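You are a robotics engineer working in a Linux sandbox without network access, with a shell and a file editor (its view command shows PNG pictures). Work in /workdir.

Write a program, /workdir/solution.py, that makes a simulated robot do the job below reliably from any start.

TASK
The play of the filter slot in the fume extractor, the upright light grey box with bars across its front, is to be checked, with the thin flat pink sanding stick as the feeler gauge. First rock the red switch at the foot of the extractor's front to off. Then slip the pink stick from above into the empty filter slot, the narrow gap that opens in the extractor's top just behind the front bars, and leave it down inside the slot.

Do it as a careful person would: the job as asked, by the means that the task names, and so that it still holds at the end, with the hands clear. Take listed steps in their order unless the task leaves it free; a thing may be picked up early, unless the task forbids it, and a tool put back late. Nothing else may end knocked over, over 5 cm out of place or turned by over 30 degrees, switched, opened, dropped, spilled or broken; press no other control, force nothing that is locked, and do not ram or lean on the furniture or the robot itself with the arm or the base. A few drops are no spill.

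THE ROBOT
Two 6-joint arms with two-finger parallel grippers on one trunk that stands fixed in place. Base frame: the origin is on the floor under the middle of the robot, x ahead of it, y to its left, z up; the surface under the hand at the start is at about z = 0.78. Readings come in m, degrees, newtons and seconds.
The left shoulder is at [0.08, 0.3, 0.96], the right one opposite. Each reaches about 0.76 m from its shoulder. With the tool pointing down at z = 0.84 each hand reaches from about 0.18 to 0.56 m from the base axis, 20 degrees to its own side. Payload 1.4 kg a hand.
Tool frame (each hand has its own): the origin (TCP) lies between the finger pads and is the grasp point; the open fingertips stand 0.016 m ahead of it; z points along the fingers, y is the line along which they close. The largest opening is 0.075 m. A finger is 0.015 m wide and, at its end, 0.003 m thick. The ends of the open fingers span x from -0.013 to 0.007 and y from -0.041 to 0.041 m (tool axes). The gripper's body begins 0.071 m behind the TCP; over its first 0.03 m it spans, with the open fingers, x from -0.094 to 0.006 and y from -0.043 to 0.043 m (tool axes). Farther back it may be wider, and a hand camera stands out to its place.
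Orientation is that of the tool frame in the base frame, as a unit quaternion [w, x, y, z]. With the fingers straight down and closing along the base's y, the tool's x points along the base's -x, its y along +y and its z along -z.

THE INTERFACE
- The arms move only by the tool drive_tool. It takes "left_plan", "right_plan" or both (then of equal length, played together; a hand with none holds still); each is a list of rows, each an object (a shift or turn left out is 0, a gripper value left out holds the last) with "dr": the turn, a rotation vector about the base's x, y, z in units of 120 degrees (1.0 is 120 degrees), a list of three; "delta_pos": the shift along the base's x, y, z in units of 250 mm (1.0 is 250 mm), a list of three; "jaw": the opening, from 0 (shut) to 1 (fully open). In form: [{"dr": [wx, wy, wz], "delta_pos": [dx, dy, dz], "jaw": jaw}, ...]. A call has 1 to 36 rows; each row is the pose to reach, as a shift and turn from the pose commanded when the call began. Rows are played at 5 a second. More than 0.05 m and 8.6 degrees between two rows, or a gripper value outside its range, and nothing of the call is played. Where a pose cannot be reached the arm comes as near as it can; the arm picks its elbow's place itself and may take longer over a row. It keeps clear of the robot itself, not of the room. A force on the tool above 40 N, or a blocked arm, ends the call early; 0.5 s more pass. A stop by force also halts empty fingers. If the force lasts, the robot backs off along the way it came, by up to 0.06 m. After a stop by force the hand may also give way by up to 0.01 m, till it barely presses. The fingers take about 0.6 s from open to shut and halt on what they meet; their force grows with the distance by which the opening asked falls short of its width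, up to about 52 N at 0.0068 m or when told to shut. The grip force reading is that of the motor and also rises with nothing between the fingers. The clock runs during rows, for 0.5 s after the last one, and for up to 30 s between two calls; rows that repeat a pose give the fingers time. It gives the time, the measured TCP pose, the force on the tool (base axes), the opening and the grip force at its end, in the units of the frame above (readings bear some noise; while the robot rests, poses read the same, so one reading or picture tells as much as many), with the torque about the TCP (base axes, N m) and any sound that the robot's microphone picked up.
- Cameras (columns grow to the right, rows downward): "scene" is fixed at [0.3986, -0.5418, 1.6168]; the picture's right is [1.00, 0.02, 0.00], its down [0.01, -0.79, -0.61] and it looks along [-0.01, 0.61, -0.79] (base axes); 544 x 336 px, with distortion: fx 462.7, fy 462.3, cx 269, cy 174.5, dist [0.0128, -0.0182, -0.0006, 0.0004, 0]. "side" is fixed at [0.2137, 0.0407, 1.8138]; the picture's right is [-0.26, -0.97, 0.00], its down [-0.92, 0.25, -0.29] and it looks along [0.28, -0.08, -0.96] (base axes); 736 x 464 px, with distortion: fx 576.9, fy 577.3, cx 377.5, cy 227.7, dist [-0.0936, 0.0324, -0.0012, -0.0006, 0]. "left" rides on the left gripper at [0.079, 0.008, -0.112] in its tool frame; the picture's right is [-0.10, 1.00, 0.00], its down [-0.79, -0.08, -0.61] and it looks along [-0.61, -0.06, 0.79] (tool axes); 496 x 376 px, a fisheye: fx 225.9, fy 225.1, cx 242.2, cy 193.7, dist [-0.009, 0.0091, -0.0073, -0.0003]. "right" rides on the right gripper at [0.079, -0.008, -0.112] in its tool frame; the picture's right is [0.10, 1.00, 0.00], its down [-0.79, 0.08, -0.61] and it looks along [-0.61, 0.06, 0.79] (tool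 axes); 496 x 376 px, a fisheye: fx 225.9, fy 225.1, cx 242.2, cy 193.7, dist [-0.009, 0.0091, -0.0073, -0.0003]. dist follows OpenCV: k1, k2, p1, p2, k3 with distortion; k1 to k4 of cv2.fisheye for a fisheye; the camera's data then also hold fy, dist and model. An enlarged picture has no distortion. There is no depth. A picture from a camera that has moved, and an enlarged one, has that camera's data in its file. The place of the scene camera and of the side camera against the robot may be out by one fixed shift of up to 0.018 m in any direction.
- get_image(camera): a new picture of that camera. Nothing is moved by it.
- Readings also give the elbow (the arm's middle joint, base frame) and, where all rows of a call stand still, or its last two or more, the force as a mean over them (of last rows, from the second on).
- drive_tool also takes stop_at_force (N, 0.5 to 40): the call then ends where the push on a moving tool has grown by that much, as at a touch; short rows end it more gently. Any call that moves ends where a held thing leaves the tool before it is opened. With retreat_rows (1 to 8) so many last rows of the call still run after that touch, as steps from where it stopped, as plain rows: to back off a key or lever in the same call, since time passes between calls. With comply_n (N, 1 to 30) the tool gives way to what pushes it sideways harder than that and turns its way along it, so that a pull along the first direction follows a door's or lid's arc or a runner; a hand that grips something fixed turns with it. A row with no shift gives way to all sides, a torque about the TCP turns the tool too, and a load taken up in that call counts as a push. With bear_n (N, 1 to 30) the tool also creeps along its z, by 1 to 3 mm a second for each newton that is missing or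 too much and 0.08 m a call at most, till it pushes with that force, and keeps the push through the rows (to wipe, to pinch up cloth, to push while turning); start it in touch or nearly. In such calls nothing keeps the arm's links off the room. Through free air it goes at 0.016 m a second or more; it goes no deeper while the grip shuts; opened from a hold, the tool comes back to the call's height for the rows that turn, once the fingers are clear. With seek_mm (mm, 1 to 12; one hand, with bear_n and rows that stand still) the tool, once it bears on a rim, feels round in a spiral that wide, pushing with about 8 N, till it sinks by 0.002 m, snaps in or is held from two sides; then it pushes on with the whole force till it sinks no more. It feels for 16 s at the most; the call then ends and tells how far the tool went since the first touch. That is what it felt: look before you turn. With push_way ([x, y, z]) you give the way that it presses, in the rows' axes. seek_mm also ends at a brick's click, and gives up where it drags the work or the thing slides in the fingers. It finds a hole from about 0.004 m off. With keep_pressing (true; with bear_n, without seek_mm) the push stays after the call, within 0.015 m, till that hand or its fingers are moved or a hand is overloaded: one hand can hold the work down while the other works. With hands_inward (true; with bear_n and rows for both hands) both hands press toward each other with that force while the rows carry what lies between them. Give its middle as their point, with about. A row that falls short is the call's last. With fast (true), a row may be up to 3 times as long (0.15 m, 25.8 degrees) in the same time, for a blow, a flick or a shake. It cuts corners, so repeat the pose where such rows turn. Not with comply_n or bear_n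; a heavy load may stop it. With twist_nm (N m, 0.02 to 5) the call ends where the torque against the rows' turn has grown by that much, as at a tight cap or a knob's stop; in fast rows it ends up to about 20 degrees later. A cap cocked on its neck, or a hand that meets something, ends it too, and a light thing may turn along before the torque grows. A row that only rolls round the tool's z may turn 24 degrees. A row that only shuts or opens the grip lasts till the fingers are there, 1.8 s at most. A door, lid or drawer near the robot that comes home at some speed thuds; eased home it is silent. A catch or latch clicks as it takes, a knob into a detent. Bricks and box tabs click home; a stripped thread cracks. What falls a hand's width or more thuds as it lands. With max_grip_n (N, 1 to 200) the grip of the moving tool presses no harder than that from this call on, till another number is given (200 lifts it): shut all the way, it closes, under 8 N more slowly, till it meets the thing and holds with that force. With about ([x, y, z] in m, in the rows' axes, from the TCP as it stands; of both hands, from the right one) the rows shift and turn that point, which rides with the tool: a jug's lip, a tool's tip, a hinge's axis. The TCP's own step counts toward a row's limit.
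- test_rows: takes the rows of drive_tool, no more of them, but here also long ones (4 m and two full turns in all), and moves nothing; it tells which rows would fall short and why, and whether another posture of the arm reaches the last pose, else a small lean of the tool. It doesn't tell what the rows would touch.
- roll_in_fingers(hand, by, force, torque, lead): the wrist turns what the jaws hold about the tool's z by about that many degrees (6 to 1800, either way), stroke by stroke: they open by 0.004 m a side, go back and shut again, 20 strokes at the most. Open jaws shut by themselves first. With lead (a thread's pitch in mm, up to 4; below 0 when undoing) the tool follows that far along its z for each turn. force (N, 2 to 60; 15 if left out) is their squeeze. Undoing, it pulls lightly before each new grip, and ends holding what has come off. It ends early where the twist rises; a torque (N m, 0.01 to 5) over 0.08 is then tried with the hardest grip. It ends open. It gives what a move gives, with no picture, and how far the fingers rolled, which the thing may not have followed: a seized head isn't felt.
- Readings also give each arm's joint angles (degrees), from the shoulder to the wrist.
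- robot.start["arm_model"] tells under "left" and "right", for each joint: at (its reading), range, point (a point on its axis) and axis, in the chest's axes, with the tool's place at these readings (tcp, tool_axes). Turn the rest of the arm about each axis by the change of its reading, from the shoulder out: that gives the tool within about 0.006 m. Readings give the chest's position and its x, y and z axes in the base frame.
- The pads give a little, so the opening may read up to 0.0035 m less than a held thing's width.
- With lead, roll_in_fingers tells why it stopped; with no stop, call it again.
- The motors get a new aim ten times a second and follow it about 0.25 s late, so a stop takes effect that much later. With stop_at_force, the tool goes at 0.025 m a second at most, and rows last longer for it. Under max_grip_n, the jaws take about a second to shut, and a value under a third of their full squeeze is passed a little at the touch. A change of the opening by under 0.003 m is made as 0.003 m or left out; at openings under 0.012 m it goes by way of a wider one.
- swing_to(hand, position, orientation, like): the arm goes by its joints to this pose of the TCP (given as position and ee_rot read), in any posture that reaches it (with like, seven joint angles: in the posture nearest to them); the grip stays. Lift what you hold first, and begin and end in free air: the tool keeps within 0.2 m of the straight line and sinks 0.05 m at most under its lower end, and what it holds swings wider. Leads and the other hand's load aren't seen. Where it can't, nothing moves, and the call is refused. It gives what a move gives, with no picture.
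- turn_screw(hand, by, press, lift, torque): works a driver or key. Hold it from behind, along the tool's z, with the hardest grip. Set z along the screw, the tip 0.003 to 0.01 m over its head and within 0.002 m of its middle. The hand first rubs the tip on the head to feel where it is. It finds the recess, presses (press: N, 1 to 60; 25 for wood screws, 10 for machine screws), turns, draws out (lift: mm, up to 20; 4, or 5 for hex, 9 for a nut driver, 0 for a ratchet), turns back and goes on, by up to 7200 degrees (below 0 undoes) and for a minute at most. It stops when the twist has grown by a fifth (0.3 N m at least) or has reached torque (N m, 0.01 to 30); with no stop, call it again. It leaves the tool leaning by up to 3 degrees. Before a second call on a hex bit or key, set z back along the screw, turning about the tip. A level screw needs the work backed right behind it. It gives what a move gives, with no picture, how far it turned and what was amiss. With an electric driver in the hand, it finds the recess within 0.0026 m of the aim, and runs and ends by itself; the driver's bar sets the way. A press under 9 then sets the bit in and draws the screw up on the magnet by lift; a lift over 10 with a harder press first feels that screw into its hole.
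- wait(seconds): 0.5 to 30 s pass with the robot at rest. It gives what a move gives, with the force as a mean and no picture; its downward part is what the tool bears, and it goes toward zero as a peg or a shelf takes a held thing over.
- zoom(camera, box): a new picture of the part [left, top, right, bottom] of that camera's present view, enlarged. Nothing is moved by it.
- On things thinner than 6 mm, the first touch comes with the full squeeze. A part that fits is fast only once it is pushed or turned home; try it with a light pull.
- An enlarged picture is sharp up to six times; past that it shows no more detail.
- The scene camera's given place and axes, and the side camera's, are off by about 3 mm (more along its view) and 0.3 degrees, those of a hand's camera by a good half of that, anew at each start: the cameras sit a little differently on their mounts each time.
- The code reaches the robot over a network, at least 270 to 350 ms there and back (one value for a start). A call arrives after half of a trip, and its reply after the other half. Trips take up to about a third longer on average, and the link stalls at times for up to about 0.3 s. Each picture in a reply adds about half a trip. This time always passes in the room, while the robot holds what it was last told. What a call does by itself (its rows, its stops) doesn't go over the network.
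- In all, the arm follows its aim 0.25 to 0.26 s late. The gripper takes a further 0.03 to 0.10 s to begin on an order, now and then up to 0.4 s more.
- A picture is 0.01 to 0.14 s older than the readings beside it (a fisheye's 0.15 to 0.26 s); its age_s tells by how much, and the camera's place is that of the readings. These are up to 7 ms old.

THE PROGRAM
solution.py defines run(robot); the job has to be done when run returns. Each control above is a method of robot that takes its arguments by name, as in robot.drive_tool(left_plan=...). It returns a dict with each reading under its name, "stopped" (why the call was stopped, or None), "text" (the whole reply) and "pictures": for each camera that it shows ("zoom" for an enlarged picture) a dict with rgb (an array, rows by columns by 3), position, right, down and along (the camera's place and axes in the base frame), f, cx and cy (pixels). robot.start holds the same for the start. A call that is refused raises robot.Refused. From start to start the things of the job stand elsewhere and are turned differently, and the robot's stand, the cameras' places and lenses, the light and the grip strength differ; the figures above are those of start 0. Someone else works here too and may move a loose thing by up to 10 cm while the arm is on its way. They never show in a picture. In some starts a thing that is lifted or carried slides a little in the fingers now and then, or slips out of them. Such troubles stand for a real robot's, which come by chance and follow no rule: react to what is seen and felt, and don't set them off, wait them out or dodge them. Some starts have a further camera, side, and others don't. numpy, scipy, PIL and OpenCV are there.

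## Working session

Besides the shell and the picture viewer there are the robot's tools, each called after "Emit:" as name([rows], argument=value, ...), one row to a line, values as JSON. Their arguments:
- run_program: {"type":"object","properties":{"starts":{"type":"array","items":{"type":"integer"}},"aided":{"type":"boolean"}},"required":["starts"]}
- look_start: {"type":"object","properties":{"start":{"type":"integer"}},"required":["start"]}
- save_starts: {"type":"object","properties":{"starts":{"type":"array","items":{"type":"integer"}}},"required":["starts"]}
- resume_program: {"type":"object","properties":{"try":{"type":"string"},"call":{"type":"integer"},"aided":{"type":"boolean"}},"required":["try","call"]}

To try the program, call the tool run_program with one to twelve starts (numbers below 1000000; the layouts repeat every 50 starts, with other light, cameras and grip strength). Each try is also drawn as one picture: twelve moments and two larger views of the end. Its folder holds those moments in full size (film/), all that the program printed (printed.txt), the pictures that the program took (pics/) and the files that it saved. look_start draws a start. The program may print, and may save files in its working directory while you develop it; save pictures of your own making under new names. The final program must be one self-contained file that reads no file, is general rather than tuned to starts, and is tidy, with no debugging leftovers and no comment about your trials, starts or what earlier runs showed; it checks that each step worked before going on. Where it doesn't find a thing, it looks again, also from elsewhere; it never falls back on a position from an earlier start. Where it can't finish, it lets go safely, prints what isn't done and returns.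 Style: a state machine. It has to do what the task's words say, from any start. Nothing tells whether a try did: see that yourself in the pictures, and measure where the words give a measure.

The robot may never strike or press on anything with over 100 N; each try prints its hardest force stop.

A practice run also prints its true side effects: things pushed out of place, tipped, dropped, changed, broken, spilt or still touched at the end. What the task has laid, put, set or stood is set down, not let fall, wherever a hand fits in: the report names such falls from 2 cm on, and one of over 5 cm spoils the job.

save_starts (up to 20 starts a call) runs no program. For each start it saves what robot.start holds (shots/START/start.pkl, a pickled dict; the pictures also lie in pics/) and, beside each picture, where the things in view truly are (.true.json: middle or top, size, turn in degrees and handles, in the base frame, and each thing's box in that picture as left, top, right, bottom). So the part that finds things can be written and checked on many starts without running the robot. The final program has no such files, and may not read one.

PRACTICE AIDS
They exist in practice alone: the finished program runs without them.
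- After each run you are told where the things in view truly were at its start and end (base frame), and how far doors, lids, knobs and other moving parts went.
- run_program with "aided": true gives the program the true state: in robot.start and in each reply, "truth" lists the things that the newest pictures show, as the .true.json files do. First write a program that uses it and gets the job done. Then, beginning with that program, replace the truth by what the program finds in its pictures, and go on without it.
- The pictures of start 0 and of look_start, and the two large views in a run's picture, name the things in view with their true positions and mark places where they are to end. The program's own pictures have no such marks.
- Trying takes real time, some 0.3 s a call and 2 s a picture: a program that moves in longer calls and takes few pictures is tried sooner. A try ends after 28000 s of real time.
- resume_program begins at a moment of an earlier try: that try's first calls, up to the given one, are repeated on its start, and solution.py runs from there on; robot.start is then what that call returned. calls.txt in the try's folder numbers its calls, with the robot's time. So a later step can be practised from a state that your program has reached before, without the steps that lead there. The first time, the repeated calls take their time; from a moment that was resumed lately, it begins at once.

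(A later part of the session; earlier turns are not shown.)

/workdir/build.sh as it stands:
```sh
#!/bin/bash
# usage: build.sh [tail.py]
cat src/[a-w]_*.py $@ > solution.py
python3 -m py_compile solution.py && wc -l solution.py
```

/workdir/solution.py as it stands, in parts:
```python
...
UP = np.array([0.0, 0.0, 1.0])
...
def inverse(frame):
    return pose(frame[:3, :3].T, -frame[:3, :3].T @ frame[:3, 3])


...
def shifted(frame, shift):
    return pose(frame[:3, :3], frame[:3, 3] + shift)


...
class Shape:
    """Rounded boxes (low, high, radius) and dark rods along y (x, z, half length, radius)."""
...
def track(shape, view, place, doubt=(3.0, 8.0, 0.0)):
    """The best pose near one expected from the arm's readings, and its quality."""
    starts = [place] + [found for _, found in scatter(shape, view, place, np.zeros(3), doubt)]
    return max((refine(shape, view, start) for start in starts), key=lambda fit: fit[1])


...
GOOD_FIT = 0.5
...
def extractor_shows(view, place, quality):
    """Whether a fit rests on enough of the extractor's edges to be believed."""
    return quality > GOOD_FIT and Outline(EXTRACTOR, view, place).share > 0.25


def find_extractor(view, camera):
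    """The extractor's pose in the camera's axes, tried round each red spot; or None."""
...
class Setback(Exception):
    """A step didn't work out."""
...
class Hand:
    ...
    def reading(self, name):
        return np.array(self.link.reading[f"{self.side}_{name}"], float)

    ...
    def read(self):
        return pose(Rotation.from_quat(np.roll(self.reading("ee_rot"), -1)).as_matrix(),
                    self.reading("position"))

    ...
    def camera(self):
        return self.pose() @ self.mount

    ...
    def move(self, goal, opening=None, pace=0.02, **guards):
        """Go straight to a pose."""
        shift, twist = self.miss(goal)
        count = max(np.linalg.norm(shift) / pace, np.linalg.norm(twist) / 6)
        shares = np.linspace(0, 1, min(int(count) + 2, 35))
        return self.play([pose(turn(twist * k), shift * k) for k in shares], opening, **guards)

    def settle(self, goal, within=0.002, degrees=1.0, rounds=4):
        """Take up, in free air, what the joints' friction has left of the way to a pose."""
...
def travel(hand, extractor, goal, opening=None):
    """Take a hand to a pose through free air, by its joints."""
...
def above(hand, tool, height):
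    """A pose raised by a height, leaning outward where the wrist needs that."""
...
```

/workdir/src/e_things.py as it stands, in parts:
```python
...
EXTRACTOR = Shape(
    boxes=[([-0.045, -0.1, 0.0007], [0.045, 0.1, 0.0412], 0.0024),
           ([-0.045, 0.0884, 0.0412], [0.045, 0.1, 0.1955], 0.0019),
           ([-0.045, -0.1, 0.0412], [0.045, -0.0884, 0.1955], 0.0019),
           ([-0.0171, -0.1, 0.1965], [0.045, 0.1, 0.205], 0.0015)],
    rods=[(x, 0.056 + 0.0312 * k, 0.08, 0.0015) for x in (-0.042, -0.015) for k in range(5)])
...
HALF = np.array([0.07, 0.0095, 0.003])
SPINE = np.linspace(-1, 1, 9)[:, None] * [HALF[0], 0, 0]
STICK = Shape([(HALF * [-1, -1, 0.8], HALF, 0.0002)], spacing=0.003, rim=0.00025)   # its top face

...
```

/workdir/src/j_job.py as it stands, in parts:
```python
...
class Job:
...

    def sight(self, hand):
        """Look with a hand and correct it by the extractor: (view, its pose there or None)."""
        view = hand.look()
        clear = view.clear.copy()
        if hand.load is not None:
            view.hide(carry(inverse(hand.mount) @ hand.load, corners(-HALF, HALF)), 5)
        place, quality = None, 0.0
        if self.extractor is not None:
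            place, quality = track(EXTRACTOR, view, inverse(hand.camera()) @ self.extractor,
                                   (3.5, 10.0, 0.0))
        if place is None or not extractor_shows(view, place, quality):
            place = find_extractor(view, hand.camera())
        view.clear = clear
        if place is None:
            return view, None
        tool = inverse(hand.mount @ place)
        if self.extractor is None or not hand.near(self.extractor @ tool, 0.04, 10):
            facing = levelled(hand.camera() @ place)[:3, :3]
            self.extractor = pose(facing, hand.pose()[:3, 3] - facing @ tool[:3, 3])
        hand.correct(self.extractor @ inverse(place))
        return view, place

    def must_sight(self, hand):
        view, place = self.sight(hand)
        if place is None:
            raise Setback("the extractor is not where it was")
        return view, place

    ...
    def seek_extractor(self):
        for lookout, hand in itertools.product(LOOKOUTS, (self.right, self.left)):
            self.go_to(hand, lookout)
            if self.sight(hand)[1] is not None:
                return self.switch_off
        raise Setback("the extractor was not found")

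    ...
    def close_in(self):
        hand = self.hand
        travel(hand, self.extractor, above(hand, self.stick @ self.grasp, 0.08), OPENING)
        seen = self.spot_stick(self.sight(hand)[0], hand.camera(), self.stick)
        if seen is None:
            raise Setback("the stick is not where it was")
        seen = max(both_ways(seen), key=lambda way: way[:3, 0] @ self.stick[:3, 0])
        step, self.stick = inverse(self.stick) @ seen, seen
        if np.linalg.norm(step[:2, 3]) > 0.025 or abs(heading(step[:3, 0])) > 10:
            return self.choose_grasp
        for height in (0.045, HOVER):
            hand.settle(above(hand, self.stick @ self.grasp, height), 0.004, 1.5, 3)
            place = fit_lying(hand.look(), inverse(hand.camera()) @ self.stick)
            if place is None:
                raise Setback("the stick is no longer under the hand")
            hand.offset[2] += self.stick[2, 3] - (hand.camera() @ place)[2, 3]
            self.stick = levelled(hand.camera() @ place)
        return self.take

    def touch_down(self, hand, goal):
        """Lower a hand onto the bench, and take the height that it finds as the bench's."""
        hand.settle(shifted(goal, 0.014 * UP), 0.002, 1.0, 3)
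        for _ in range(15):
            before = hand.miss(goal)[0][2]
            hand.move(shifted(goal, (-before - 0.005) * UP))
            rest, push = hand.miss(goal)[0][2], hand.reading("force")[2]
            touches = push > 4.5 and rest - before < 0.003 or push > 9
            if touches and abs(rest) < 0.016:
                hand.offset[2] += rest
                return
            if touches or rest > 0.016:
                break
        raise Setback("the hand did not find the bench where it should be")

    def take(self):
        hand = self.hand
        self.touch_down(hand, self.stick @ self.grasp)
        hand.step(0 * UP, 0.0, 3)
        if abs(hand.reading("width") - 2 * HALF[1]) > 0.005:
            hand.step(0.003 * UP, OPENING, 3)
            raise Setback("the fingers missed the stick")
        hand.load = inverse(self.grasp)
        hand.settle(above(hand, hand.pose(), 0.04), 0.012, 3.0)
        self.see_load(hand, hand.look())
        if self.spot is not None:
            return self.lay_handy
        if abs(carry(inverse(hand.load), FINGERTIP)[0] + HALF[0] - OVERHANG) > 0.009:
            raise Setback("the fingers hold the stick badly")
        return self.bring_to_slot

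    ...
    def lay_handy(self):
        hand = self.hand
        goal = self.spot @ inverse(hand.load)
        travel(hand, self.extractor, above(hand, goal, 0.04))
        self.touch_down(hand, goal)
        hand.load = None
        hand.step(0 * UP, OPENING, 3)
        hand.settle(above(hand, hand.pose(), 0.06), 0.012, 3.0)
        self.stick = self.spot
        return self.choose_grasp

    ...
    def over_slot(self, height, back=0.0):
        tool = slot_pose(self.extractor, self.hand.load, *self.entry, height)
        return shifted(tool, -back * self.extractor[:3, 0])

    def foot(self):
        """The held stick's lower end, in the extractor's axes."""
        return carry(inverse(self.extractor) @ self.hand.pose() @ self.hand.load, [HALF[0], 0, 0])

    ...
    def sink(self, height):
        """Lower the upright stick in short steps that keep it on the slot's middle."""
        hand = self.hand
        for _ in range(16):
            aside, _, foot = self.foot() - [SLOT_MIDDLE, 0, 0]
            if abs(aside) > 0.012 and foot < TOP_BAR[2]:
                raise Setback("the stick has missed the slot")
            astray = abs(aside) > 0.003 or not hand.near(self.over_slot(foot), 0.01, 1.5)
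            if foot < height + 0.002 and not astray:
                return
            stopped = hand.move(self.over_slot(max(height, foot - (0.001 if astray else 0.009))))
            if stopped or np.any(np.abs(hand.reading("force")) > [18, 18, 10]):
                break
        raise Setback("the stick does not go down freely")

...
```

```bash
cd /workdir && python3 - <<'EOF'
import pickle,numpy as np,itertools
C=pickle.load(open('v/held.pkl','rb'));A=np.load('v/A.npy')
for run,g in itertools.groupby(range(len(C)),key=lambda k:C[k]['run']):
    g=list(g);print(run[5:].ljust(14),' '.join('%d:%+.0f'%((C[k]['c'][2]-.07)*100,A[k,3,1]) for k in g))
EOF
```

```text
011_start0     8:-0 24:-3 20:-6 18:-2 16:-2 11:-0 7:+1
011_start10    8:+0 24:-1 21:-1 18:-1 16:-0 12:-0 7:+2
011_start11    10:+3 24:-3 21:-1 18:-3 15:-1 12:+2 7:+1
011_start16    10:-0 24:-2 21:-2 18:-2 16:-1 12:-2 7:+1
011_start2     8:-1 24:-1 21:-0 19:-0 16:-0 12:-0 8:-0
011_start3     7:-1 24:-1 21:-1 19:-2 16:-2 12:-2 7:-2
011_start4     8:-0 24:-3 20:-3 19:-4 16:-2 12:-1 7:-0
011_start6     9:-1 24:+1 21:+2 18:+1 16:+0 12:-2 7:-1
011_start7     10:+2 24:-0 21:-3 19:-1 16:-1 12:-2 7:-0
012_start10    8:+1 24:-2 21:-2 18:-1 16:-3 12:-1 7:+0
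012_start12    7:-1 24:-2 21:-2 18:-2 16:-3 12:-1 7:+1
012_start13    10:+1 23:-3 21:-5 19:-6 16:-0 12:+1 7:+1
012_start14    9:+2 24:-1 21:-1 18:-2 16:+0 12:+1 7:+1
012_start15    9:-0 24:-2 21:-0 18:-1 16:+0 11:+1 7:+1
012_start17    9:-0 24:-3 21:+1 19:-0 16:+0 12:+1 7:+1
012_start19    9:-1 24:-2 21:-4 19:-5 16:-1 12:+0 7:+1
012_start21    8:+0 25:+1 21:-0 18:+1 16:-0 12:+0 7:+0
012_start22    9:+3 24:+1 21:+1 19:-2 16:-3 12:-1 7:+2
012_start23    9:+0 24:-0 21:+3 18:-1 15:-2 12:+0 7:-0
012_start24    9:-1 24:-2 21:-3 19:-3 16:-1 12:-3 7:+0
012_start8     9:+0 24:-2 20:-1 18:-2 16:+1 12:-1 7:-1
015_start210   9:+0 24:-2 21:-1 18:+1 16:+0 12:+1 7:+1
015_start312   8:-1 8:-1 24:-2 21:-0 18:-1 16:-0 12:-1 7:+1
015_start417   8:+0 24:-2 9:+0 24:+1 21:+1 18:+1 16:+3 12:+8 7:+3
015_start519   10:-6 24:+4 21:-2 19:-2 16:+2 12:+8 7:+5
015_start622   9:-0
015_start701   9:+2 24:-2 10:-1 23:+0 21:-1 18:-3 16:-1 12:-2 7:-1
015_start805   8:+0 25:+0 21:-1 18:-1 16:-1 11:-3 7:-1
```

```bash
cd /workdir && python3 - <<'EOF'
p='src/e_things.py';s=open(p).read()
s=s.replace('''STICK = Shape([(HALF * [-1, -1, 0.8], HALF, 0.0002)], spacing=0.003, rim=0.00025)   # its top face''',
'''STICK_FACE = HALF + [0, 0.00015, 0]     # its upper face as a picture shows it, with the white rim
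STICK = Shape([(STICK_FACE * [-1, -1, 0.8], STICK_FACE, 0.0002)], spacing=0.003, rim=0.0003)''')
open(p,'w').write(s)
p='src/j_job.py';s=open(p).read()
s=s.replace('''    def sight(self, hand):
''','''    def sight(self, hand, least=GOOD_FIT):
''')
s=s.replace('''        place, quality = None, 0.0
        if self.extractor is not None:
            place, quality = track(EXTRACTOR, view, inverse(hand.camera()) @ self.extractor,
                                   (3.5, 10.0, 0.0))
        if place is None or not extractor_shows(view, place, quality):
            place = find_extractor(view, hand.camera())
''','''        place = find_extractor(view, hand.camera(), self.extractor, least)
''')
s=s.replace('''        view, place = self.sight(hand)
        if place is None:
            raise Setback("the extractor is not where it was")''','''        view, place = self.sight(hand, FAIR_FIT)
        if place is None:
            raise Setback("the extractor is not where it was")''')
s=s.replace('''            if self.sight(hand)[1] is not None:
                return self.switch_off
        raise Setback("the extractor was not found")''','''            if self.sight(hand, FAIR_FIT)[1] is not None:
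                return self.switch_off
        self.extractor = None
        raise Setback("the extractor was not found")''')
s=s.replace('''            view, place = self.sight(hand)
            if place is not None:
                closer''','''            view, place = self.sight(hand, FAIR_FIT)
            if place is not None:
                closer''')
s=s.replace('''    def touch_down(self, hand, goal):
        """Lower a hand onto the bench, and take the height that it finds as the bench's."""
        hand.settle(shifted(goal, 0.014 * UP), 0.002, 1.0, 3)
        for _ in range(15):''','''    def touch_down(self, hand, goal, doubt):
        """Lower a hand onto the bench, whose height is known within `doubt`, and note it."""
        hand.settle(shifted(goal, (doubt - 0.002) * UP), 0.002, 1.0, 3)
        for _ in range(int(doubt / 0.001)):''')
s=s.replace("if touches and abs(rest) < 0.016:","if touches and abs(rest) < doubt:").replace("if touches or rest > 0.016:","if touches or rest > doubt:")
s=s.replace("self.touch_down(hand, self.stick @ self.grasp)","self.touch_down(hand, self.stick @ self.grasp, 0.016)")
s=s.replace('''        travel(hand, self.extractor, above(hand, goal, 0.04))
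        self.touch_down(hand, goal)''','''        travel(hand, self.extractor, above(hand, goal, 0.05))
        self.touch_down(hand, goal, 0.032)''')
s=s.replace('''        hand = self.hand
        for _ in range(16):
            aside, _, foot''','''        hand, stalled = self.hand, 0.0
        for _ in range(16):
            aside, _, foot''')
s=s.replace('''            stopped = hand.move(self.over_slot(max(height, foot - (0.001 if astray else 0.009))))
            if stopped or np.any(np.abs(hand.reading("force")) > [18, 18, 10]):
                break''','''            asked = min(foot - height, 0.001 if astray else 0.009)
            stopped = hand.move(self.over_slot(foot - asked))
            stalled = stalled + asked if foot - self.foot()[2] < 0.002 else 0.0
            if stopped or stalled > 0.022 or np.any(np.abs(hand.reading("force")) > [18, 18, 10]):
                break''')
open(p,'w').write(s)
EOF
./build.sh tail.py; grep -n "extractor_shows\|track(" solution.py
```

```text
1448 solution.py
```

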